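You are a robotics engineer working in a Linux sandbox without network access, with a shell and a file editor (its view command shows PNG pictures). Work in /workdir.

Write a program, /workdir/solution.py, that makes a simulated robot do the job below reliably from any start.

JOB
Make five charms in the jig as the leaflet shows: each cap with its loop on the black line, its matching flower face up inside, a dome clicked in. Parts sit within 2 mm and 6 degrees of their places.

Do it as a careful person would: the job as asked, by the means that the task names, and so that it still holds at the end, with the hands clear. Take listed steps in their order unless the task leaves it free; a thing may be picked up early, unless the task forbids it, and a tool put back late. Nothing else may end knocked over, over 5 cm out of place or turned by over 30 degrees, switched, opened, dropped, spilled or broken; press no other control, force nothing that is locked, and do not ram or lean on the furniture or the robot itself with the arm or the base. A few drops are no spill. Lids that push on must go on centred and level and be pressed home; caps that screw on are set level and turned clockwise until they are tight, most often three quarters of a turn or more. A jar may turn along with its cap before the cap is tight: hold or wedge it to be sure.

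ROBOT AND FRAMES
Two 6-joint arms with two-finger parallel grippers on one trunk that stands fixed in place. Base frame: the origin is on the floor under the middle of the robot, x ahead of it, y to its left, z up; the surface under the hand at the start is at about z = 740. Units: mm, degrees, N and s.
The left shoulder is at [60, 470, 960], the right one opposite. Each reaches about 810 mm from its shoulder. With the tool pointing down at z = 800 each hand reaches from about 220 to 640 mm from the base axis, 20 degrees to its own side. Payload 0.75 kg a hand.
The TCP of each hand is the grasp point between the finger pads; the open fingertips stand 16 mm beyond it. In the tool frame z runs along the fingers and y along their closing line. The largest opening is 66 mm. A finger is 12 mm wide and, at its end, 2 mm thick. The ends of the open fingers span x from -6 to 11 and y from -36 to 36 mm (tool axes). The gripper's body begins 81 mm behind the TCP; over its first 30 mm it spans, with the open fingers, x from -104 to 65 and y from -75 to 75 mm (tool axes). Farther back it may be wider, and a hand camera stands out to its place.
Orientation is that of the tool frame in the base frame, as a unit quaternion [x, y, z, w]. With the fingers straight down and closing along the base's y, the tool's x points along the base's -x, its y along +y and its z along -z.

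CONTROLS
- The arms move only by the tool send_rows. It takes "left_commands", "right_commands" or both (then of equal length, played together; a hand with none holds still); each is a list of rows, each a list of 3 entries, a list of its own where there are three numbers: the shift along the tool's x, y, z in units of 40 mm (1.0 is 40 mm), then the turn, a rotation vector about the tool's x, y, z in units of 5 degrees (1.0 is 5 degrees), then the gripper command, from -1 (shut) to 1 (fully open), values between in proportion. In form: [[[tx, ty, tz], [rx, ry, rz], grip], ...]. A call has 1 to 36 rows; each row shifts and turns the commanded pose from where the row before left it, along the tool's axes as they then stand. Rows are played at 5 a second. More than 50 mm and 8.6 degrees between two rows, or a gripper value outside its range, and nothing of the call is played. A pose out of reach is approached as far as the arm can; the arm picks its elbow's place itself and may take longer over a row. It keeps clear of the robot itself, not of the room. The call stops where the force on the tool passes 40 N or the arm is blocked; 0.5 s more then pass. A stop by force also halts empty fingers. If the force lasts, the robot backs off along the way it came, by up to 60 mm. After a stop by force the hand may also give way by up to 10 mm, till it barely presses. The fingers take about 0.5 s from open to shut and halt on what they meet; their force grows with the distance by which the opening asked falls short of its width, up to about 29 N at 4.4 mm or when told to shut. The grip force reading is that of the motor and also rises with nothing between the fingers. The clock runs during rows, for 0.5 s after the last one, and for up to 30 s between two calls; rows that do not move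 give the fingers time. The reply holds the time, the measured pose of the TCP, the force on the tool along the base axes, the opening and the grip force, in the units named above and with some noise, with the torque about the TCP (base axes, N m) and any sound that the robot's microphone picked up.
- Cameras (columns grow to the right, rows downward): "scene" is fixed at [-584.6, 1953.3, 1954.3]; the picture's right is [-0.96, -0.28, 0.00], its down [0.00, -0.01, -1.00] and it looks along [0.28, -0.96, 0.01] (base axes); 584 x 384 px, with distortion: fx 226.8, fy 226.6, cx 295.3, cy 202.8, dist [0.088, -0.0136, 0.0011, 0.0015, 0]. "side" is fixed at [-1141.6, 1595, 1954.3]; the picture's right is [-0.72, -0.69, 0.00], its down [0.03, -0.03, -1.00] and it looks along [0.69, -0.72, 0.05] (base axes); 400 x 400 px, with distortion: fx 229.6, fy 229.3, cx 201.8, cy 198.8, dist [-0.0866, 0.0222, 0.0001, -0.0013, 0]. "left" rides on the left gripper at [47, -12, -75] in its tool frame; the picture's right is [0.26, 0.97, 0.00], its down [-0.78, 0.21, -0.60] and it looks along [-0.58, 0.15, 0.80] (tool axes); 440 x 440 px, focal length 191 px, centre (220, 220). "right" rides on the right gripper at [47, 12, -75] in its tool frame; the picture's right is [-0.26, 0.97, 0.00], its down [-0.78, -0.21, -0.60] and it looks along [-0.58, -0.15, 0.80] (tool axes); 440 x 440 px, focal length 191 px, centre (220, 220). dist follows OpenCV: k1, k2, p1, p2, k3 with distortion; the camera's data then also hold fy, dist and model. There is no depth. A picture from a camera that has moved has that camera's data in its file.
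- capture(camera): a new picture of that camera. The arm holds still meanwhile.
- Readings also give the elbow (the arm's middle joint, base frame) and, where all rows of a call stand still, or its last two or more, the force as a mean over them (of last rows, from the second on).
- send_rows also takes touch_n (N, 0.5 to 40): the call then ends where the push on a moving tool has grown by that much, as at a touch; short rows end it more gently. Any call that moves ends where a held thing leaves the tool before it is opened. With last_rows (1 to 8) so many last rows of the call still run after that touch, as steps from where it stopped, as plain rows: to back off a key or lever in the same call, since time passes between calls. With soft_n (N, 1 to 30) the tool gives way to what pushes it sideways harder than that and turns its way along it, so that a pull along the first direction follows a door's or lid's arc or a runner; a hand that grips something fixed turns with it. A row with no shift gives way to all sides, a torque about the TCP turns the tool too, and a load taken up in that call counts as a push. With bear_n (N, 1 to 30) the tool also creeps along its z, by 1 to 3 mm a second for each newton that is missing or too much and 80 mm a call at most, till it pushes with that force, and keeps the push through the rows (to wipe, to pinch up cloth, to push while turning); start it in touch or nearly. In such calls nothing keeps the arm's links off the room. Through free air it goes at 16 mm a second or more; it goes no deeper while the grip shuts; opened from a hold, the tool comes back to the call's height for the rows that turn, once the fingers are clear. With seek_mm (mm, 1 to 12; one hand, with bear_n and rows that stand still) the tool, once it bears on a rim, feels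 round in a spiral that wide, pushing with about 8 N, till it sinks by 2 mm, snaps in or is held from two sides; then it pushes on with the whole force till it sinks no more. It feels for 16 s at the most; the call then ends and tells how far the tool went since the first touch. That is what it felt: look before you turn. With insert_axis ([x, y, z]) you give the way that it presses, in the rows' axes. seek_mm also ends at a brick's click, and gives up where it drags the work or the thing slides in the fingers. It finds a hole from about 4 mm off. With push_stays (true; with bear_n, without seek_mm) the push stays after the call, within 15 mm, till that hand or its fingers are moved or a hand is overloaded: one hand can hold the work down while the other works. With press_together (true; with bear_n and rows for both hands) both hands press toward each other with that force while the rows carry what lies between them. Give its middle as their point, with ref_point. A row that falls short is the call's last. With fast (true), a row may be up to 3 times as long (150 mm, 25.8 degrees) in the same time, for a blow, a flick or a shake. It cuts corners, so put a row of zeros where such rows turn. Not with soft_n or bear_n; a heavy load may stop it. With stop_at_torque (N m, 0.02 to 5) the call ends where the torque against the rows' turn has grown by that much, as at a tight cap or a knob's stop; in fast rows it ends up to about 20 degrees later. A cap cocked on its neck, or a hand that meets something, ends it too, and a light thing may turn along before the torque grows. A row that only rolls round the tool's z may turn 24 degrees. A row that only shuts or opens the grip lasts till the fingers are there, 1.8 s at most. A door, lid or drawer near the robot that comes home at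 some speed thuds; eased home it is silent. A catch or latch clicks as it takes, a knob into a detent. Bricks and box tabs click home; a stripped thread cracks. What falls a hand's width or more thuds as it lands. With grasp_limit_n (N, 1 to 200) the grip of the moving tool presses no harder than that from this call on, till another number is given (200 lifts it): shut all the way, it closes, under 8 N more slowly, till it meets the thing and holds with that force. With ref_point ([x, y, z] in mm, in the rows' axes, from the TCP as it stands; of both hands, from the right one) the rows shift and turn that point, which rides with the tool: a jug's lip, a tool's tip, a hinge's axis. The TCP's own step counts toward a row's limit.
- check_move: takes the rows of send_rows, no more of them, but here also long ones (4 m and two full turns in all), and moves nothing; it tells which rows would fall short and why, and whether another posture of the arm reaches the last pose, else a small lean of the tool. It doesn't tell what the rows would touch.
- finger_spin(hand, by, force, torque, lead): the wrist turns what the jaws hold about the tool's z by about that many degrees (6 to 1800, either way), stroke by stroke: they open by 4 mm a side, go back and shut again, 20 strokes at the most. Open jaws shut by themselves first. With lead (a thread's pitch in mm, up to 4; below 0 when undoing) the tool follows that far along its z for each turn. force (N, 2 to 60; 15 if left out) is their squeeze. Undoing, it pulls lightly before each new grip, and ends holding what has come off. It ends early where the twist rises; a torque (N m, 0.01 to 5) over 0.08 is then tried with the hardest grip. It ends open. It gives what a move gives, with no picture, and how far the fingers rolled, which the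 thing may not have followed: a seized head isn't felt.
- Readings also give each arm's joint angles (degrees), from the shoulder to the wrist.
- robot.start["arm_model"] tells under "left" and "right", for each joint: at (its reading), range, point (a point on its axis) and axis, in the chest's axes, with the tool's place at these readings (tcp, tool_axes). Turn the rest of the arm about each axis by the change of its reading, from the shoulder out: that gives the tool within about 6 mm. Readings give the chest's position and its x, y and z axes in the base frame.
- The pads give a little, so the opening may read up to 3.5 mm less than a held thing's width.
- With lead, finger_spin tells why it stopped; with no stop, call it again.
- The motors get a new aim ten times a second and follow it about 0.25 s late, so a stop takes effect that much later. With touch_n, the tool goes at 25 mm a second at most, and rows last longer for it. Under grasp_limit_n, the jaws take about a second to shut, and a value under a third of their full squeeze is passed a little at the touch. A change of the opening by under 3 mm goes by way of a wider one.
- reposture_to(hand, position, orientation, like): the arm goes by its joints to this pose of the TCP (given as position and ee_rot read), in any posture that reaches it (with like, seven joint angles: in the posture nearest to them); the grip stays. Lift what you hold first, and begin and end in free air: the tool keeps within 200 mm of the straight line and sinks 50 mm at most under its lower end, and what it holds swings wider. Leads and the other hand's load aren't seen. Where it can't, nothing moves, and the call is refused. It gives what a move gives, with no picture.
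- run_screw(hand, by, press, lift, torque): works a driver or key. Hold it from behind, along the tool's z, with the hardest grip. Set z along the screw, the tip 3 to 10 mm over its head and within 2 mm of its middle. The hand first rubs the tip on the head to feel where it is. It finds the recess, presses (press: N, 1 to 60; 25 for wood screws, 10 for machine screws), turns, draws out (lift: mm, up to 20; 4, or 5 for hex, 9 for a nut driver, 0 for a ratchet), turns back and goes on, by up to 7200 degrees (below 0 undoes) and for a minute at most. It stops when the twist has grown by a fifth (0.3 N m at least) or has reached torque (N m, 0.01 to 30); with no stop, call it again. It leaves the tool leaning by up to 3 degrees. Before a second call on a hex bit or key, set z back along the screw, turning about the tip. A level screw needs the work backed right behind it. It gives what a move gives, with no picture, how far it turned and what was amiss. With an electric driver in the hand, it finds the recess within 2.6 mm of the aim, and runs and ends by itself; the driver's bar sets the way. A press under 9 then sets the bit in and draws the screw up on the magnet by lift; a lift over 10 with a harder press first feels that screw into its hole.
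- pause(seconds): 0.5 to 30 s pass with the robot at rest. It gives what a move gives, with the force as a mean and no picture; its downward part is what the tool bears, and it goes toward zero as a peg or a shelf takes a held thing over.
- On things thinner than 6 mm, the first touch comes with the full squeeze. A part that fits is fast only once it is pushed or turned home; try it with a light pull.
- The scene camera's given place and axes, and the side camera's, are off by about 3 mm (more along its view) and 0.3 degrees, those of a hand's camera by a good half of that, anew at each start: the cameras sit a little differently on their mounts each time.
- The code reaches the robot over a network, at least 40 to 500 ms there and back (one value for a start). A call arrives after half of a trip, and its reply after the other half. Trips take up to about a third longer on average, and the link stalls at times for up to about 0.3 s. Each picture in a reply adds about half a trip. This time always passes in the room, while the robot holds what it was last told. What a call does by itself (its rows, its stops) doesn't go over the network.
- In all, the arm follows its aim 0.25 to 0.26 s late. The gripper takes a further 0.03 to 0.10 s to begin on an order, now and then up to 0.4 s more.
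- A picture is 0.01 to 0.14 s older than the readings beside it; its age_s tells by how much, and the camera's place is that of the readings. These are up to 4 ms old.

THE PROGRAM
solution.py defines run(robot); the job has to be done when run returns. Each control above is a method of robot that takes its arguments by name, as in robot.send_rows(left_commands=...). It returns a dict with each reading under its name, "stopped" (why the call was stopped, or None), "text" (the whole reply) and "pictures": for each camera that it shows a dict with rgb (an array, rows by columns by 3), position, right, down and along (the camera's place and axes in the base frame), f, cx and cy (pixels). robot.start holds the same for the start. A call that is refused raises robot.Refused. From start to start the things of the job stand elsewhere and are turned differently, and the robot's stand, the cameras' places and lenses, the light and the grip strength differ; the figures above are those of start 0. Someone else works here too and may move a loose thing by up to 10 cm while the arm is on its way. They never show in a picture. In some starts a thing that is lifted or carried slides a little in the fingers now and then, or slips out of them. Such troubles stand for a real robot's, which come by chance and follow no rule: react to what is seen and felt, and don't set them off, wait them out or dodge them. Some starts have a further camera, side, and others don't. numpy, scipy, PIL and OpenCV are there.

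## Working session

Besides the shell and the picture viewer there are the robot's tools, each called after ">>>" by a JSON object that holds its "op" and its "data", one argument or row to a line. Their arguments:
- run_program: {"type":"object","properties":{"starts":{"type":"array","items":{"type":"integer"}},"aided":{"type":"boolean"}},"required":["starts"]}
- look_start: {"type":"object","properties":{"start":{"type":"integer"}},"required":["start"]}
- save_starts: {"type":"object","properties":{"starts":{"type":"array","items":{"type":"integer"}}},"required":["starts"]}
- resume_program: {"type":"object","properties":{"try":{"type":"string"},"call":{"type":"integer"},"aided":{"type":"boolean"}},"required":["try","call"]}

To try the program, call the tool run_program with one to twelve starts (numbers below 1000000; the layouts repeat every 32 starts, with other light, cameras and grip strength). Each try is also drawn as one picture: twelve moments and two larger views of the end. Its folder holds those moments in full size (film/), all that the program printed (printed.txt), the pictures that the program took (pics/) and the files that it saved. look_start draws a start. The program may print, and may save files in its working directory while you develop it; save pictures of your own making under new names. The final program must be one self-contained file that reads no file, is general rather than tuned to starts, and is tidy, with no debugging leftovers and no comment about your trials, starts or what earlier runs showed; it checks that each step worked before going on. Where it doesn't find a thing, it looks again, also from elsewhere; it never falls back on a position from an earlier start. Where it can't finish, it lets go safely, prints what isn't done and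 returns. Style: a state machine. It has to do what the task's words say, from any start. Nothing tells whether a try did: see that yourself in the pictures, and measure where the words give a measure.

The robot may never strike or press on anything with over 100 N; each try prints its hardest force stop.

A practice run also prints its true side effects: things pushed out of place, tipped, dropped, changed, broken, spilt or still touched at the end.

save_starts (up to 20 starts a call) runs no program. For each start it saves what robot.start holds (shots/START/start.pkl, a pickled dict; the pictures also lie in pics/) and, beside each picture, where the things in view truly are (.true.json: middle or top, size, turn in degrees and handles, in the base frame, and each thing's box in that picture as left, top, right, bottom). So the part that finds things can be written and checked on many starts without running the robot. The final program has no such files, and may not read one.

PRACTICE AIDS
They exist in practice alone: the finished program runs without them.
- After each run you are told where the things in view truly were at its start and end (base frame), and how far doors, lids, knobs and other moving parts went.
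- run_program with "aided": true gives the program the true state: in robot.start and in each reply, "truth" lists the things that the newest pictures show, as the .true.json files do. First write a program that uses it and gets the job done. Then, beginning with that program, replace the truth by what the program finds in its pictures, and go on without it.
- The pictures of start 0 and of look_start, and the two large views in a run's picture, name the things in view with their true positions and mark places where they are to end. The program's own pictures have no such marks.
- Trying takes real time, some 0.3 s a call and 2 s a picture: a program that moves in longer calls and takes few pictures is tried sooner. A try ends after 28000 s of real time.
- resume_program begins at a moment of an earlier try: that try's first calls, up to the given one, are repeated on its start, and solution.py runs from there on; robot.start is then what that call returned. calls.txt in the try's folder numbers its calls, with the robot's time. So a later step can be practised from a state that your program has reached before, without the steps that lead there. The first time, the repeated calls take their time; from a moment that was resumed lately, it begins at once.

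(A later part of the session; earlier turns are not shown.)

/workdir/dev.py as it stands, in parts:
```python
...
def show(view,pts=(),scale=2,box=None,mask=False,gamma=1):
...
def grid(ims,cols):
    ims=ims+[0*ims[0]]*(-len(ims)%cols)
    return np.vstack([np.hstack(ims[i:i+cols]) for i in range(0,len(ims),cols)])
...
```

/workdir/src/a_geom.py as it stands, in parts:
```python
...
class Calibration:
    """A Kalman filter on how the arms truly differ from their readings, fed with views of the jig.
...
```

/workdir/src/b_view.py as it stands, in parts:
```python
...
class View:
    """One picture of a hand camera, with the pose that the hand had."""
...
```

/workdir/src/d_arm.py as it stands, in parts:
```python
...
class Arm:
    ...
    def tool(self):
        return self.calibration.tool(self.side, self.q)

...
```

```bash
cd /workdir && cat src/b_view.py
```

```text
# ---------------------------------------------------------------------------- pictures and edge fitting

@dataclass
class Edges:
    """Points on a thing's edges. Going along direction, the colour rises by contrast toward the right."""
    points: np.ndarray
    directions: np.ndarray
    contrast: np.ndarray

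    def __add__(self, other):
        return Edges(*(np.vstack([a, b]) for a, b in zip(vars(self).values(), vars(other).values())))

    def __getitem__(self, keep):
        return Edges(*(a[keep] for a in vars(self).values()))


NO_EDGES = Edges(*np.zeros((3, 0, 3)))
BRIGHTER, DARKER = np.ones(3), -np.ones(3)


def edges_through(points, directions, contrast):
    return Edges(points, unit(directions), np.tile(contrast / np.abs(contrast).sum(), (len(points), 1)))


def line(a, b, count, contrast):
    a, b = np.array(a, float), np.array(b, float)
    return edges_through(a + (np.arange(count)[:, None] + 0.5) / count * (b - a), np.tile(b - a, (count, 1)), contrast)


def ring(radius, z=0.0, count=36, start=0.0, end=360.0):
    angles = np.radians(start + (np.arange(count) + 0.5) / count * (end - start))
    return np.c_[radius * np.cos(angles), radius * np.sin(angles), np.full(count, z)]


def arc(centre, radius, count, contrast, start=0.0, end=360.0):
    """An edge round centre; contrast is the outside's colour less the inside's."""
    spokes = ring(radius, 0.0, count, start, end)
    return edges_through(spokes + centre, np.cross((0, 0, 1), spokes), contrast)


def rectangle(x0, x1, y0, y1, spacing, contrast):
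    corners = [(x0, y0, 0), (x1, y0, 0), (x1, y1, 0), (x0, y1, 0), (x0, y0, 0)]
    return sum((line(a, b, max(1, round(norm(np.subtract(a, b)) / spacing)), contrast)
                for a, b in zip(corners, corners[1:])), NO_EDGES)


def finger_edges(opening):
    """The outline of the two fingertips, in the tool frame."""
    result = NO_EDGES
    for s in (-1, 1):
        def at(x, y, z):
            return x, s * (opening / 2 + y), z
        for a, b, count in ((at(7.8, 0, 15.63), at(-0.1, 0, 15.63), 6),
                            (at(-2.3, 0.27, 12.63), at(-11.5, 2.7, -14.37), 14),
                            (at(11.9, 10.39, -2.37), at(9.5, 1.99, 12.63), 14)):
            result += line(*(a, b)[::s], count, BRIGHTER)
    return result


FINGER_BLOCKS = (  # corners of convex blocks that cover a finger; y counts outward from its inner face
    [(9.2, 0, 15.8), (9.2, 0.6, 15.8), (-1.5, 0, 15.8), (-28, 6.5, -62), (-28, 28, -62), (16.5, 3.5, -28), (16.5, 26, -28)],
    [(16.5, 3.5, -28), (16.5, 26, -28), (23, 4, -35), (23, 28, -35), (25, 5, -48), (25, 30, -48),
     (19, 6, -70), (19, 36, -70), (-20, 6, -62), (-20, 30, -62)],
)


@dataclass
class Fit:
    pose: np.ndarray
    support: float  # share of the visible edge points that lie on an edge of the picture
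    count: int  # how many do
    covariance: np.ndarray


class View:
    """One picture of a hand camera, with the pose that the hand had."""

    def __init__(self, picture, tool, mount, opening, gains):
        self.rgb = np.asarray(picture["rgb"], np.float32) * gains.astype(np.float32)
        self.focal = picture["f"]
        self.centre = np.array([picture["cx"], picture["cy"]]) - 0.5
        self.tool, self.mount = tool, mount
        self.free = np.zeros(self.rgb.shape[:2], np.uint8)
        self.free[3:-12, 3:-3] = 1
        for block, s in itertools.product(FINGER_BLOCKS, (-1, 1)):
            self.hide(carry(tool, (np.array(block, float) + (0, opening / 2, 0)) * (1, s, 1)))

    @property
    def camera(self):
        return self.tool @ self.mount

    def project(self, points):
        p = carry(inverse(self.camera), points)
        return self.centre + self.focal * p[..., :2] / np.maximum(p[..., 2:], 1.0)

    def on_level(self, pixels, z):
        """Where the rays through these pixels meet the level z."""
        pixels, camera = np.asarray(pixels, float), self.camera
        rays = np.concatenate([(pixels - self.centre) / self.focal, np.ones_like(pixels[..., :1])], -1) @ camera[:3, :3].T
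        return camera[:3, 3] + rays * (z - camera[2, 3]) / np.minimum(rays[..., 2:], -1e-3)

    def hide(self, points):
        """Marks what lies behind the hull of these points as not to be seen."""
        hull = cv2.convexHull(np.clip(self.project(points), -3000, 3000).round().astype(np.int32))
        cv2.fillConvexPoly(self.free, hull, 0)
        cv2.polylines(self.free, [hull], True, 0, 3)

    @staticmethod
    def _sample(image, pixels, how):
        flat = pixels.reshape(-1, 2).astype(np.float32)
        grid = np.resize(flat, (len(flat) // 1024 + 1, 1024, 2))
        values = cv2.remap(image, grid, None, how, borderMode=cv2.BORDER_REPLICATE)
        return values.reshape(-1, *image.shape[2:])[:len(flat)].reshape(*pixels.shape[:-1], *image.shape[2:])

    def colours(self, pixels):
        return self._sample(self.rgb, pixels, cv2.INTER_LINEAR)

    def sees(self, pixels):
        return self._sample(self.free, pixels, cv2.INTER_NEAREST) > 0

    def lay(self, edges, t):
        """The pixels of a thing's edge points, and the edges' normals there."""
        pixels = self.project(carry(t, edges.points))
        along = unit(self.project(carry(t, edges.points + 0.1 * edges.directions)) - pixels)
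        return pixels, along[:, ::-1] * (-1, 1)

    def best_shift(self, edges, pixels, normals, reach):
        """The shift in the picture at which the edges as a whole meet most contrast."""
        steps = np.arange(-reach, reach + 0.1, 1.0 if reach <= 12 else 2.0)
        shifts = np.array(list(itertools.product(steps, steps)))
        at = pixels + shifts[:, None]
        outer, inner = self.colours(at + 1.5 * normals), self.colours(at - 1.5 * normals)
        rise = ((outer - inner) * edges.contrast).sum(-1) / ((outer + inner).mean(-1) / 2 + 10)
        return shifts[np.argmax((np.clip(rise, -0.25, 0.25) * self.sees(at)).sum(1))]

    def find_edges(self, edges, pixels, normals, reach, least):
        """How far along each normal the picture's edge lies, and whether there is one."""
        steps = np.arange(-reach - 1.5, reach + 1.51, 0.5)
        at = pixels[:, None] + steps[:, None] * normals[:, None]
        profile = sum(self.colours(at + k * (normals[:, ::-1] * (1, -1))[:, None]) for k in (-0.8, 0, 0.8)) / 3
        level = np.einsum("nmc,nc->nm", profile, edges.contrast)
        rise, steps = (level[:, 4:] - level[:, :-4]) / (profile.mean((1, 2))[:, None] + 10), steps[2:-2]
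        peak = np.zeros_like(rise)
        peak[:, 1:-1] = (rise[:, 1:-1] >= rise[:, :-2]) & (rise[:, 1:-1] >= rise[:, 2:])
        merit = peak * rise * np.exp(-0.25 * (steps / reach) ** 2)
        rows, best = np.arange(len(rise)), np.clip(np.argmax(merit, 1), 1, len(steps) - 2)
        before, top, after = (rise[rows, best + k] for k in (-1, 0, 1))
        offset = steps[best] + np.clip(0.25 * (before - after) / np.minimum(before - 2 * top + after, -1e-9), -0.5, 0.5)
        return offset, (merit[rows, best] > 0) & (top > least)

    def fit(self, model, t, spread, shift=8, reaches=(4, 2.5, 1.5), least=0.04):
        """Fits a thing's pose to the picture, starting from t, which is known to within spread.

        model gives the edges that face the camera, from the camera's place in the thing's frame.
        """
        start, prior = t, np.diag(1 / np.square(spread))
        for reach in ([0] if shift else []) + list(reaches):
            edges = model(carry(inverse(t), self.camera[:3, 3]))
            pixels, normals = self.lay(edges, t)
            visible = self.sees(pixels + 1.5 * normals) & self.sees(pixels - 1.5 * normals)
            if visible.sum() < 8:
                return Fit(start, 0.0, 0, np.linalg.inv(prior))
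            edges, pixels, normals = edges[visible], pixels[visible], normals[visible]
            if reach:
                offset, found = self.find_edges(edges, pixels, normals, reach, least)
            else:
                offset, found = normals @ self.best_shift(edges, pixels, normals, shift), np.ones(len(pixels), bool)
            target, scale = pixels + offset[:, None] * normals, max(0.4, reach / 3) if reach else 50.0
            for _ in range(3):
                local = inverse(self.camera) @ t
                p = carry(local, edges.points)
                misfit = ((self.centre + self.focal * p[:, :2] / p[:, 2:] - target) * normals).sum(1)
                slope = self.focal / p[:, 2:] * np.c_[normals, -(normals * p[:, :2]).sum(1) / p[:, 2]] @ local[:3, :3]
                slope = np.c_[slope, np.radians(np.cross(edges.points, slope))]
                weighted = slope.T * (found / (1 + (misfit / scale) ** 2))
                information = weighted @ slope + prior
                t = varied(t, -np.linalg.solve(information, weighted @ misfit + prior @ difference(start, t)))
        good = found & (np.abs(misfit) < 0.9)
        return Fit(t, float(good.mean()), int(good.sum()), np.linalg.inv(information))


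def fit_mount(view, opening):
    """The camera's true place on the hand, from where the fingertips show; None if they don't show well."""
    view.free[:] = 1
    edges = finger_edges(opening)
    fit = view.fit(lambda eye: edges, view.tool, [3.0] * 3 + [0.01] * 3, shift=9, reaches=(5, 3, 2, 1.5), least=0.12)
    return inverse(fit.pose) @ view.camera if fit.support > 0.85 else None


# ---------------------------------------------------------------------------- the jig

JIG_HALF = np.array([140.0, 36.0])  # its frame: middle of the top face, x toward pocket 5, y toward the lines
PITCH, POCKET_Y, POCKET_RADIUS, POCKET_DEPTH, LABEL_Y = 52.0, 2.0, 16.7, 4.2, -26.4
LABEL_RGB = np.array([[200, 45, 55], [240, 195, 45], [50, 95, 190], [50, 160, 80], [135, 65, 180]], float)
WHITE_RGB, WOOD_RGB = np.array([235.0, 232.0, 222.0]), np.array([215.0, 160.0, 110.0])
HUES = np.array([355.0, 45.0, 218.0, 135.0, 277.0])
JIG_TOP = 769.0  # about


def pocket_x(pocket):
    return (pocket - 2) * PITCH


def jig_edges(filled=()):
    result = rectangle(-140, 140, -36, 36, 9, np.array([-1, 0, 0.8])) + rectangle(-135, 135, -33.95, -18.8, 4.5, WOOD_RGB - WHITE_RGB)
    for pocket in range(5):
        x, rise = pocket_x(pocket), WHITE_RGB - LABEL_RGB[pocket]
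        result += arc((x + 11.75, LABEL_Y, 0), 6.73, 6, rise, -70, 70) + arc((x - 11.75, LABEL_Y, 0), 6.73, 6, rise, 110, 250)
        mark = rectangle(x - 1.02, x + 1.02, 19.7, 34.75, 2.5, BRIGHTER)
        result += mark[mark.points[:, 1] > 28] if pocket in filled else mark + arc((x, POCKET_Y, 0), POCKET_RADIUS, 20, BRIGHTER)
    return result


def colour_masks(rgb, least_saturation):
    """For each of the five colours, the pixels that have it."""
    hue, saturation, value = np.moveaxis(cv2.cvtColor(np.ascontiguousarray(rgb, np.float32), cv2.COLOR_RGB2HSV), -1, 0)
    widths, floors = (17, 9, 24, 38, 30), least_saturation + np.array([0.17, 0.27, 0.05, 0.0, 0.0])
    return [(np.abs(wrap(hue - h)) < w) & (saturation > s) & (value > 28) for h, w, s in zip(HUES, widths, floors)]


def guess_jig(view):
    """Rough poses of the jig, the likeliest first, from its row of coloured labels."""
    spots = []
    for pocket, mask in enumerate(colour_masks(cv2.GaussianBlur(view.rgb, (0, 0), 0.8), 0.28)):
        for contour in cv2.findContours(mask.astype(np.uint8) & view.free, cv2.RETR_EXTERNAL, cv2.CHAIN_APPROX_NONE)[0]:
            outline = view.on_level(contour[:, 0], JIG_TOP)[:, :2].astype(np.float32)
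            moments = cv2.moments(cv2.convexHull(outline))
            if len(contour) > 10 and 110 < moments["m00"] < 900:
                spots.append((pocket, np.array([moments["m10"], moments["m01"]]) / moments["m00"]))
    guesses = {}
    for (i, a), (j, b) in itertools.combinations(spots, 2):
        if i == j or not 0.8 < norm(b - a) / abs(j - i) / PITCH < 1.25:
            continue
        step = (b - a) / (j - i)
        members = tuple(n for n, (k, c) in enumerate(spots) if norm(a + (k - i) * step - c) < 7)
        pockets, places = np.array([spots[n][0] for n in members]), np.array([spots[n][1] for n in members])
        step, middle = np.polyfit(pockets - 2, places, 1)
        eye = view.camera[:3, 3]
        label = eye + (np.r_[middle, JIG_TOP] - eye) * PITCH / norm(step)
        guesses[members] = pose(about_z(bearing(step)), label) @ pose(None, (0, -LABEL_Y, 0))
    return [guesses[members] for members in sorted(guesses, key=len, reverse=True)[:3]]


def fit_jig(view, expected, filled):
    """The jig's pose in this view, looked for first where it is expected and then anywhere; or None."""
    edges = jig_edges(filled)

    def settled(t, spread, shift, reaches):
        fit = view.fit(lambda eye: edges, t, spread, shift, reaches)
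        return fit if fit.support > 0.68 and fit.count > 45 else None

    loose = np.r_[[20.0] * 3, [6.0] * 3]
    fit = None if expected is None else settled(expected, loose, 8, (5, 3, 2, 1.5, 1.5))
    if fit and fit.support > 0.8:
        return fit
    for guess in guess_jig(view):
        tries = [settled(guess @ pose(turn((roll, 0, 0))), loose, 8, (8, 6, 4, 3, 2, 1.5, 1.5)) for roll in (0, -8, 8)]
        tries = [t for t in tries + [fit] if t]
        if tries:
            return max(tries, key=lambda t: t.count)
    return fit


def colour_gains(view, jig):
    """Gains on red, green and blue that make the jig's label strip white; None if too little of it shows."""
    pixels = view.project(carry(jig, [(x + dx, LABEL_Y + dy, 0) for x in (-78, -26, 26, 78)
                                      for dx in (-2, 0, 2) for dy in (-3, 0, 3)]))
    colours = view.colours(pixels)[view.sees(pixels)]
    if len(colours) < 9:
        return None
    gains = np.median(WHITE_RGB / colours, 0)
    return gains / gains.mean()
```

```bash
cd /workdir && cat src/d_arm.py exp.py dev.py mont.py; nproc; free -g
```

```text
# ---------------------------------------------------------------------------- the arms

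class Setback(Exception):
    """A step didn't work; the job can go on by looking again."""


def tip_of(tool):
    return carry(tool, TIP)


def tool_with_tip(axes, tip):
    return pose(axes, np.asarray(tip, float) - axes @ TIP)


class Arm:
    """One arm with its gripper and camera. All poses are true ones, by way of the calibration.

    Friction makes each joint rest short of its aim. That lag is learnt for both directions and added
    to the aim; what is left over is taken out by settle.
    """
    SCATTER = np.array([0.09, 0.14, 0.14, 0.15, 0.15])  # of a joint's small step, degrees

    def __init__(self, robot, side, calibration):
        self.robot, self.side, self.calibration = robot, side, calibration
        self.mount, self.gains = CAMERA_MOUNT[side], np.ones(3)
        self.grip = FULL_OPENING
        self.lag = {1: np.array([0.3, 0.2, 0.55, 0.15, 0.1, 0.25]), -1: np.array([-0.3, -1.1, -0.15, -0.15, -0.3, -0.25])}
        self.way = np.zeros(6)
        self._read(robot.start)
        self.aim = self.q.copy()

    def _read(self, reply):
        self.reply = reply
        self.q = joints_at(self.side, pose(from_quaternion(reply[self.side + "_ee_rot"]), reply[self.side + "_position"]))
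        self.opening = float(reply[self.side + "_width"])
        self.push = float(reply[self.side + "_ft_force"][2])

    @property
    def tool(self):
        return self.calibration.tool(self.side, self.q)

    @property
    def tip(self):
        return tip_of(self.tool)

    def joints(self, tool):
        return self.calibration.joints(self.side, tool)

    def look(self):
        picture = self.robot.capture(camera=self.side)["pictures"][self.side]
        u, _, v = np.linalg.svd(np.array([picture["right"], picture["down"], picture["along"]]).T)
        self.q = joints_at(self.side, pose(u @ v, picture["position"]) @ inverse(CAMERA_MOUNT[self.side]))
        return View(picture, self.tool, self.mount, self.opening, self.gains)

    def play(self, aims, **options):
        """Sends these joint aims as rows, and returns all that the replies said."""
        rows, said = [], ""
        for aim in aims:
            aim = np.r_[aim[:2], max(aim[2], 22.0), aim[3:]]
            step = difference(tool_at(self.side, self.aim), tool_at(self.side, aim))
            for _ in range(parts := int(max(norm(step[:3]) / 42, norm(step[3:]) / 7.5)) + 1):
                following = self.aim + (aim - self.aim) / parts
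                step = difference(tool_at(self.side, self.aim), tool_at(self.side, following))
                rows.append([(step[:3] / 40).tolist(), (step[3:] / 5).tolist(), 2 * self.grip / FULL_OPENING - 1])
                self.aim, parts = following, parts - 1
        for first in range(0, len(rows), 36):
            self._read(self.robot.send_rows(**{self.side + "_commands": rows[first:first + 36]}, **options))
            said += self.reply["text"]
            if self.reply["stopped"]:
                if "commanded pose is now the measured" in self.reply["text"] + self.reply["stopped"]:
                    self.aim, self.way = self.q.copy(), np.zeros(6)
                raise Setback(f"the {self.side} arm was {self.reply['stopped']}")
        return said

    def set_grip(self, opening, rows=1, **options):
        self.grip = float(np.clip(opening, 0.0, FULL_OPENING))
        return self.play([self.aim] * rows, **options)

    def _lags(self):
        return np.where(self.way > 0, self.lag[1], np.where(self.way < 0, self.lag[-1], (self.lag[1] + self.lag[-1]) / 2))

    def _learn_lags(self, moved, rate):
        surprise = np.clip(self.aim - self.q - self._lags(), -0.6, 0.6) * moved * rate
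        for way in (1, -1):
            self.lag[way] = self.lag[way] + surprise * np.where(self.way == way, 1.0, 0.4)

    def _line(self, start, goal, step, swing):
        """Poses from start to goal: the tip goes straight, and the hand turns the way its wrist allows."""
        ends = []
        for tool in (start, goal):
            ahead = bearing(wrist_of(self.side, tool))
            heading = ahead + wrap(heading_of(tool) - ahead)
            ends.append((tip_of(tool), heading, about_z(-heading) @ tool[:3, :3]))
        (p0, h0, r0), (p1, h1, r1) = ends
        tipping = turn_vector(r0.T @ r1)
        count = int(np.ceil(max(norm(p1 - p0) / step, np.hypot(h1 - h0, norm(tipping)) / swing))) + 1
        for s in np.arange(1, count + 1) / count:
            s = 0.5 * s + 0.5 * s * s * (3 - 2 * s)
            tool = tool_with_tip(about_z(h0 + s * (h1 - h0)) @ r0 @ turn(s * tipping), p0 + s * (p1 - p0))
            wrist = wrist_of(self.side, tool)
            excess = np.hypot(*wrist[:2]) - np.sqrt((WRIST_REACH + 5) ** 2 - wrist[2] ** 2)
            yield shifted(tool, -max(0.0, excess) * unit(wrist * (1, 1, 0)))

    def move(self, *goals, step=30.0, swing=6.0, **options):
        """Goes through the goals on straight lines, by at most about step mm and swing degrees a row."""
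        aims, start, anchor, travelled = [], self.tool, self.q.copy(), np.zeros(6)
        for goal in goals:
            for tool in self._line(start, goal, step, swing):
                q = self.joints(tool)
                going = np.abs(q - anchor) > 0.08
                way = np.where(going, np.sign(q - anchor), self.way)
                travelled = np.where(way == self.way, travelled, 0.0) + going * np.abs(q - anchor)
                self.way, anchor = way, np.where(going, q, anchor)
                aims.append(q + self._lags())
            start = goal
        said = self.play(aims + aims[-1:], **options)
        self._learn_lags(travelled > 0.6, 0.3)
        return said

    def _nudge(self, goal, point, tolerance):
        """The joint steps that best take out a small error. Each joint that moves adds scatter, so few do."""
        def error(q):
            tool = self.calibration.tool(self.side, q)
            return np.r_[(carry(goal, point) - carry(tool, point)) / tolerance, turn_vector(goal @ inverse(tool))[:2] / 1.3]
        now = error(self.q)
        slope = np.array([(now - error(self.q + 0.05 * e)) / 0.05 for e in np.eye(6)[:5]]).T
        options = []
        for joints in (list(c) for n in (1, 2, 3, 4, 5) for c in itertools.combinations(range(5), n)):
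            steps = np.zeros(6)
            steps[joints] = np.linalg.solve(slope[:, joints].T @ slope[:, joints] + 0.3 * np.eye(len(joints)), slope[:, joints].T @ now)
            cost = norm(now - slope @ steps[:5]) ** 2 + 0.5 * norm(slope[:, joints] * self.SCATTER[joints]) ** 2
            options.append((cost, steps))
        return min(options, key=lambda option: option[0])[1]

    def settle(self, goal, tolerance, point=TIP, spin=1.5, tries=8):
        """Corrects till point, which rides with the tool, is within tolerance (flat, upright) of its goal."""
        for attempt in range(tries + 1):
            error, twist = carry(goal, point) - carry(self.tool, point), difference(self.tool, goal)[3:]
            placed = np.hypot(*error[:2]) < tolerance[0] and abs(error[2]) < tolerance[1] and norm(twist[:2]) < 2.5
            if placed and abs(twist[2]) < spin or attempt == tries:
                return placed and abs(twist[2]) < spin
            steps = np.zeros(6) if placed else self._nudge(goal, point, np.array(tolerance)[[0, 0, 1]])
            left = difference(self.calibration.tool(self.side, self.q + steps), goal)[5]
            steps[5] = MIRROR[self.side] * left * (abs(left) > 0.6 * spin)
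            way = np.where(steps != 0, np.sign(steps), self.way)
            onward, self.way = way == self.way, way
            fresh = self.q + steps + self._lags()
            further = np.clip(self.aim + 0.85 * steps, fresh - 0.35, fresh + 0.35)
            aim = np.where(steps == 0, self.aim, np.where(onward, further, fresh - 0.15 * steps))
            before = self.q
            self.play([aim, aim])
            self._learn_lags((self.q - before) * np.sign(steps) > 0.12, 0.15)

import pickle
np.set_printoptions(precision=2,suppress=True,linewidth=170)
LOG=[]
def axes_for(side,tip,dh=0,t0=0):
    h=bearing(tip-SHOULDER[side])+dh
    for t in range(t0,60):
        T=tool_with_tip(leaning(h,t),tip)
        if norm(wrist_of(side,T))<585: return T
def run(robot):
    cal=Calibration();arms={s:Arm(robot,s,cal) for s in SIDES};rng=np.random.default_rng(1)
    tr={t['name']:t for t in robot.start['truth']};B=np.array(tr['charms project board']['centre']);J=np.array(tr['charm jig']['centre'])
    def shot(a,tag):
        v=a.look();LOG.append(dict(side=a.side,tag=tag,q=a.q,way=a.way,aim=a.aim,w=a.opening,rgb=v.rgb.astype('u1'),mount=a.mount));return v
    def park(a): a.move(axes_for(a.side,np.array([300,-MIRROR[a.side]*330,950.])))
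    for a in arms.values(): park(a)
    for s,a in arms.items():
        m=fit_mount(shot(a,'park'),a.opening);a.mount=m
        n=0
        while n<13:
            tip=J+[rng.uniform(-20,80),rng.uniform(-60,100)*-MIRROR[s],rng.uniform(50,130) if n else 130]
            T=axes_for(s,tip,rng.uniform(-110,110) if n else 0,int(rng.uniform(-10,30)) if n else 0)
            if T is None or joints_at(s,T)[4]<22 or tilt_of(T)<140: continue
            n+=1;a.move(T);e=a.tip-tip_of(T);v=shot(a,'jig');fit=fit_jig(v,cal.jig,())
            if fit:
                if cal.jig is None: cal.forget_jig(fit.pose)
                d=difference(cal.jig,fit.pose);cal.learn(s,a.q,inverse(v.tool)@fit.pose,fit.covariance)
            print(s,'err',e,fit and (round(fit.support,2),fit.count,d))
        G=axes_for(s,carry(cal.jig,[0,0,25]),0,5);a.move(shifted(G,[0,0,60]),G)
        for k in range(24):
            g=shifted(G,rng.uniform(-2,2,3))
            if k%3==0: a.move(shifted(g,[0,0,15]),g,step=8)
            e=a.tip-tip_of(g);t0=a.reply['time'];ok=a.settle(g,(.6,.9),tries=10)
            print('settle',ok,e,a.tip-tip_of(g),round(a.reply['time']-t0,1));shot(a,'small')
        print(a.lag)
        a.move(shifted(G,[0,0,70]))
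        spots={'left':[(-2,207),(-72,189),(-3,272),(-72,315),(-73,255),(40,120),(40,60)],'right':[(40,-120),(40,-60),(40,0),(-75,-190),(-75,-252),(-5,-205),(-5,-275)]}[s]
        for k,(dx,dy) in enumerate(spots):
            p=np.r_[B[:2]+(dx,dy),760]
            T=axes_for(s,p+[0,0,45],(0,40,-40)[k%3] if dx<0 else 0,(0,15,25)[k%3])
            a.move(shifted(T,[0,0,25]),T);shot(a,'part');a.move(shifted(T,[0,0,-30]));shot(a,'part');a.move(shifted(T,[0,0,25]))
        park(a)
    print(cal.state,cal.jig)
    pickle.dump(dict(log=LOG,board=B,jig=tr['charm jig'],cal=cal.state,jigpose=cal.jig),open('log.pkl','wb'))
import pickle,glob,json,sys,time
for _f in sorted(glob.glob('/workdir/src/[a-e]_*.py')): exec(compile(open(_f).read(),_f,'exec'))
np.set_printoptions(precision=2,suppress=True,linewidth=170)
def show(view,pts=(),scale=2,box=None,mask=False,gamma=1):
    img=np.clip(view.rgb,0,255).copy()
    if gamma!=1: img=255*(img/255)**gamma
    if mask: img[view.free==0]=img[view.free==0]*.6+np.array([60,0,60])
    im=cv2.resize(img.astype('u1')[...,::-1],None,fx=scale,fy=scale,interpolation=cv2.INTER_CUBIC).copy()
    for uv,col in pts:
        for u,v in np.clip(uv,-999,999): cv2.circle(im,(int((u+.5)*scale*16),int((v+.5)*scale*16)),12,col,-1,cv2.LINE_AA,4)
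    if box is not None:
        w=int((box[2]-box[0])*scale);h=int((box[3]-box[1])*scale)
        im=cv2.warpAffine(im,np.float32([[1,0,-int(box[0]*scale)],[0,1,-int(box[1]*scale)]]),(w,h))
    return im
def label(im,t): cv2.putText(im,str(t),(2,12),0,.4,(0,255,255),1);return im
def grid(ims,cols):
    ims=ims+[0*ims[0]]*(-len(ims)%cols)
    return np.vstack([np.hstack(ims[i:i+cols]) for i in range(0,len(ims),cols)])
def campose(p):
    u,_,v=np.linalg.svd(np.array([p['right'],p['down'],p['along']]).T);return pose(u@v,p['position'])
import sys,cv2,numpy as np,glob
def mont(files,out,cols=3,scale=1.0,flip=False,crop=None):
    ims=[cv2.imread(f) for f in files]
    if crop: ims=[i[crop[1]:crop[3],crop[0]:crop[2]] for i in ims]
    if flip: ims=[i[::-1,::-1] for i in ims]
    ims=[cv2.resize(i,None,fx=scale,fy=scale,interpolation=cv2.INTER_CUBIC) for i in ims]
    h=max(i.shape[0] for i in ims);w=max(i.shape[1] for i in ims)
    rows=(len(ims)+cols-1)//cols
    M=np.zeros((rows*h,cols*w,3),np.uint8)
    for k,i in enumerate(ims):
        r,c=divmod(k,cols);M[r*h:r*h+i.shape[0],c*w:c*w+i.shape[1]]=i
        cv2.putText(M,files[k].split('/')[-1],(c*w+3,r*h+12),0,0.4,(0,255,255),1)
    cv2.imwrite(out,M)
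if __name__=='__main__':
    a=sys.argv[1:];flip='-f' in a;a=[x for x in a if x!='-f'];crop=None
    if '-c' in a:
        i=a.index('-c');crop=[int(x) for x in a[i+1].split(',')];del a[i:i+2]
    mont(a[3:],a[0],int(a[1]),float(a[2]),flip,crop)
2
               total        used        free      shared  buff/cache   available
Mem:               3           0           3           0           0           3
Swap:              0           0           0
```

```bash
cd /workdir && cat vis0.py base.py | head -150; ls runs runs/010_start34 v | head -120; ls start0/pics pics
```

```text
from scipy.optimize import least_squares
def rot(v): return cv2.Rodrigues(np.radians(np.asarray(v,float)))[0]
def rotvec(R): return Rot.from_matrix(R).as_rotvec(degrees=True)
def pose(R=None,p=(0,0,0)):
    T=np.eye(4);T[:3,3]=p
    if R is not None: T[:3,:3]=R
    return T
def inv(T): return pose(T[:3,:3].T,-T[:3,:3].T@T[:3,3])
def apply(T,P): return np.asarray(P,float)@T[:3,:3].T+T[:3,3]
def ortho(M):
    u,_,v=np.linalg.svd(M);return u@v
def campose(p): return pose(ortho(np.array([p['right'],p['down'],p['along']]).T),p['position'])
def proj(P): return 219.5+191*P[...,:2]/np.maximum(P[...,2:],1.)
def sample(img,uv):
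    s=uv.shape[:-1];m=uv.reshape(s[0],-1,2).astype('f4')
    return cv2.remap(img,m[...,0],m[...,1],cv2.INTER_LINEAR,borderMode=cv2.BORDER_REPLICATE).reshape(*s,-1)
def search(img,uv,n,w,reach,thr=.04):
    t=np.arange(-reach-1,reach+1.01,.5);tan=n[:,::-1]*[1,-1]
    pr=sum(sample(img,uv[:,None]+t[None,:,None]*n[:,None]+k*tan[:,None]) for k in(-1,0,1))/3
    g=np.einsum('nmc,nc->nm',pr,w);b=pr.mean(2)
    d=(g[:,4:]-g[:,:-4])/(np.mean(b,1,keepdims=True)+10);t=t[2:-2]
    i=np.argmax(d*np.exp(-.5*(t/reach)**2)**.5,1);r=np.arange(len(i))
    j=np.clip(i,1,len(t)-2);a,c,e=d[r,j-1],d[r,j],d[r,j+1]
    off=t[j]+.5*np.clip(.5*(a-e)/np.minimum(a-2*c+e,-1e-9),-1,1)
    ok=(i==j)&(c>thr)&(uv.min(1)>4)&(uv.max(1)<435)
    return off,ok,c
def seg(a,b,n):
    a,b=np.array(a,float),np.array(b,float);s=(np.arange(n)+.5)/n
    return a+s[:,None]*(b-a),np.tile((b-a)/np.linalg.norm(b-a),(n,1))
def arc(c,r,n,a0=0,a1=360):
    a=np.radians(a0+(np.arange(n)+.5)/n*(a1-a0));z=0*a
    return np.array(c,float)+r*np.c_[np.cos(a),np.sin(a),z],np.c_[-np.sin(a),np.cos(a),z]
def uvn(T,P,D):
    uv=proj(apply(T,P));t=proj(apply(T,P+.1*D))-uv;t/=np.linalg.norm(t,axis=1,keepdims=True)
    return uv,t[:,::-1]*[-1,1]
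def show(img,pts,scale=2,box=None):
    im=cv2.resize(np.clip(img,0,255).astype('u1')[...,::-1],None,fx=scale,fy=scale,interpolation=cv2.INTER_CUBIC).copy()
    for uv,col in pts:
        for u,v in uv: cv2.circle(im,(int((u+.5)*scale*16),int((v+.5)*scale*16)),12,col,-1,cv2.LINE_AA,4)
    if box: im=im[int(box[1]*scale):int(box[3]*scale),int(box[0]*scale):int(box[2]*scale)]
    return im
def grid(ims,cols):
    ims=ims+[0*ims[0]]*(-len(ims)%cols)
    return np.vstack([np.hstack(ims[i:i+cols]) for i in range(0,len(ims),cols)])
def ba(fun,g,loc,idx,scale,gp=None,lp=None,iters=4,g0=None):
    # fun(j,g,l)->residuals of observation j with local block idx[j]
    g=g.copy();loc=loc.copy();ng=len(g);nl=loc.shape[1];N=ng+loc.size
    g0=g.copy() if g0 is None else g0
    for _ in range(iters):
        H=np.eye(N)*1e-6;b=np.zeros(N);allr=[]
        for j,i in enumerate(idx):
            x=np.r_[g,loc[i]];r=fun(j,g,loc[i]);J=np.zeros((len(r),len(x)))
            for k in range(len(x)):
                y=x.copy();y[k]+=1e-3;J[:,k]=(fun(j,y[:ng],y[ng:])-r)/1e-3
            w=1/(1+(r/scale)**2);I=np.r_[np.arange(ng),ng+i*nl+np.arange(nl)]
            H[np.ix_(I,I)]+=J.T@(J*w[:,None]);b[I]+=J.T@(r*w);allr.append(r)
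        if gp is not None: H[np.arange(ng),np.arange(ng)]+=1/gp**2;b[:ng]+=(g-g0)/gp**2
        if lp is not None: I=np.arange(ng,N);pp=np.tile(1/lp**2,len(loc));H[I,I]+=pp;b[ng:]+=loc.ravel()*pp
        d=np.linalg.solve(H,-b);g+=d[:ng];loc+=d[ng:].reshape(loc.shape)
    return g,loc,allr
import numpy as np, cv2, pickle, json
from scipy.spatial.transform import Rotation as Rot
np.set_printoptions(precision=2,suppress=True,linewidth=160)
DOWN=np.array([[-1.,0,0],[0,1,0],[0,0,-1]])
def rz(d): return Rot.from_euler('z',d,degrees=True).as_matrix()
def ry(d): return Rot.from_euler('y',d,degrees=True).as_matrix()
def rx(d): return Rot.from_euler('x',d,degrees=True).as_matrix()
UP=np.hypot(300,59.6);UPA=np.degrees(np.arctan2(59.6,300));FORE=300.;TOOL=199.75
def shoulder(side): return np.array([60.,470. if side=='left' else -470.,960.])
def wrist_dist(side,p,R): return np.linalg.norm(np.array(p)-R[:,2]*TOOL-shoulder(side))
def fk(side,q):
    s=-1 if side=='left' else 1
    A=rz(s*q[0]);p=shoulder(side)
    A=A@ry(q[1]);p=p+A@np.array([59.6,0,300.])
    A=A@ry(q[2]);p=p+A@np.array([0,0,300.])
    A=A@rz(s*q[3])@ry(q[4])@rz(s*q[5])
    return p+A[:,2]*TOOL,A
def ik(side,p,R):
    s=-1 if side=='left' else 1
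    w=np.array(p)-R[:,2]*TOOL-shoulder(side);d=np.linalg.norm(w)
    az=np.degrees(np.arctan2(w[1],w[0]))
    bend=np.degrees(np.arccos(np.clip((d*d-UP**2-FORE**2)/(2*UP*FORE),-1,1)))
    a=np.degrees(np.arctan2(np.hypot(w[0],w[1]),w[2]))-np.degrees(np.arctan2(FORE*np.sin(np.radians(bend)),UP+FORE*np.cos(np.radians(bend))))
    q2=a-UPA;q3=bend+UPA
    W=(rz(az)@ry(q2+q3)).T@R
    e=Rot.from_matrix(W).as_euler('ZYZ',degrees=True)
    return np.array([s*az,q2,q3,s*e[0],e[1],s*e[2]])
LOG=[]
class Arm:
    def __init__(s,robot,side):
        s.r=robot;s.side=side;s.grip=1.0;s.take(robot.start);s.cp=s.p.copy();s.cR=s.R.copy()
    def take(s,rep):
        s.rep=rep
        s.p=np.array(rep[s.side+'_position'],float);s.R=Rot.from_quat(rep[s.side+'_ee_rot']).as_matrix()
        s.f=np.array(rep[s.side+'_ft_force']);s.w=rep[s.side+'_width'];s.q=ik(s.side,s.p,s.R)
    def rows(s,p,R,step=35,turn=7,grip=None):
        if grip is not None: s.grip=grip
        rv=Rot.from_matrix(s.cR.T@R).as_rotvec(degrees=True)
        n=int(max(1,np.ceil(np.linalg.norm(p-s.cp)/step),np.ceil(np.linalg.norm(rv)/turn)))
        rows=[];Rc=s.cR.copy();d=(p-s.cp)/n
        for i in range(n):
            rows.append([list(Rc.T@d/40),list(rv/n/5),s.grip])
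            Rc=Rc@Rot.from_rotvec(rv/n,degrees=True).as_matrix()
        return rows
    def go(s,p,R,step=35,turn=7,grip=None,still=0,quiet=False,tag='',**kw):
        p=np.array(p,float)
        assert wrist_dist(s.side,p,R)<603
        rows=s.rows(p,R,step,turn,grip)+[[[0,0,0],[0,0,0],s.grip]]*still
        s.cp=p;s.cR=R
        for i in range(0,len(rows),36):
            rep=s.r.send_rows(**{s.side+'_commands':rows[i:i+36]},**kw);s.take(rep)
            if rep['stopped']:
                print('STOP',rep['stopped']);s.cp=s.p.copy();s.cR=s.R.copy();break
        s.log(tag)
        if not quiet: print(s.side,'t',rep['time'],'cmd',p,'err',s.p-p,'rot',Rot.from_matrix(s.R@R.T).as_rotvec(degrees=True),'F',s.f,'w',s.w)
        return rep
    def log(s,tag=''):
        LOG.append(dict(side=s.side,tag=tag,t=s.rep['time'],qc=ik(s.side,s.cp,s.cR),q=s.q,qr=np.delete(s.rep[s.side+'_joint angles'],2),p=s.p,R=s.R,f=s.f,tq=s.rep[s.side+'_ft_torque'],w=s.w))
    def cap(s,tag=''):
        rep=s.r.capture(camera=s.side);s.log(tag);LOG[-1]['pic']=rep['pictures'][s.side];LOG[-1]['truth']=rep.get('truth');return rep
def lean(side,p,yaw=0,lim=585,t0=0):
    d=np.array(p)-shoulder(side);az=np.degrees(np.arctan2(d[1],d[0]))
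    for t in range(t0,90):
        R=rz(az)@ry(-t)@rz(-az+yaw)@DOWN
        if wrist_dist(side,p,R)<lim: return R
runs:
003_start1
004_start1
005_start1
006_start1
007_start1
009_start33
010_start34
010_start37
010_start54

runs/010_start34:
calls.txt
film
film.png
log.pkl
pics
printed.txt
solution.py

v:
a.png
b.png
pics:

start0/pics:
000_left.json
000_left.png
000_right.json
000_right.png
000_scene.json
000_scene.png
000_side.json
000_side.png
```

```bash
cd /workdir && cat > t_p0.py <<'E'
exec(open('dev.py').read())
def load(run):
    D=pickle.load(open(run+'/log.pkl','rb'));cal=Calibration();cal.state=D['cal'];cal.jig=D['jigpose']
    for l in D['log']:
        l['view']=View(dict(rgb=l['rgb'],f=191,cx=220,cy=220),cal.tool(l['side'],l['q']),l['mount'],l['w'],np.ones(3))
    return D,cal
if __name__=='__main__':
    D,cal=load('runs/010_start34')
    ims=[show(l['view'],scale=1)[::-1,::-1].copy() for l in D['log'] if l['tag']=='part']
    cv2.imwrite('v/a.png',grid(ims[:12],4));cv2.imwrite('v/b.png',grid(ims[12:24],4))
E
python3 t_p0.py
```

```text
(no output)
```

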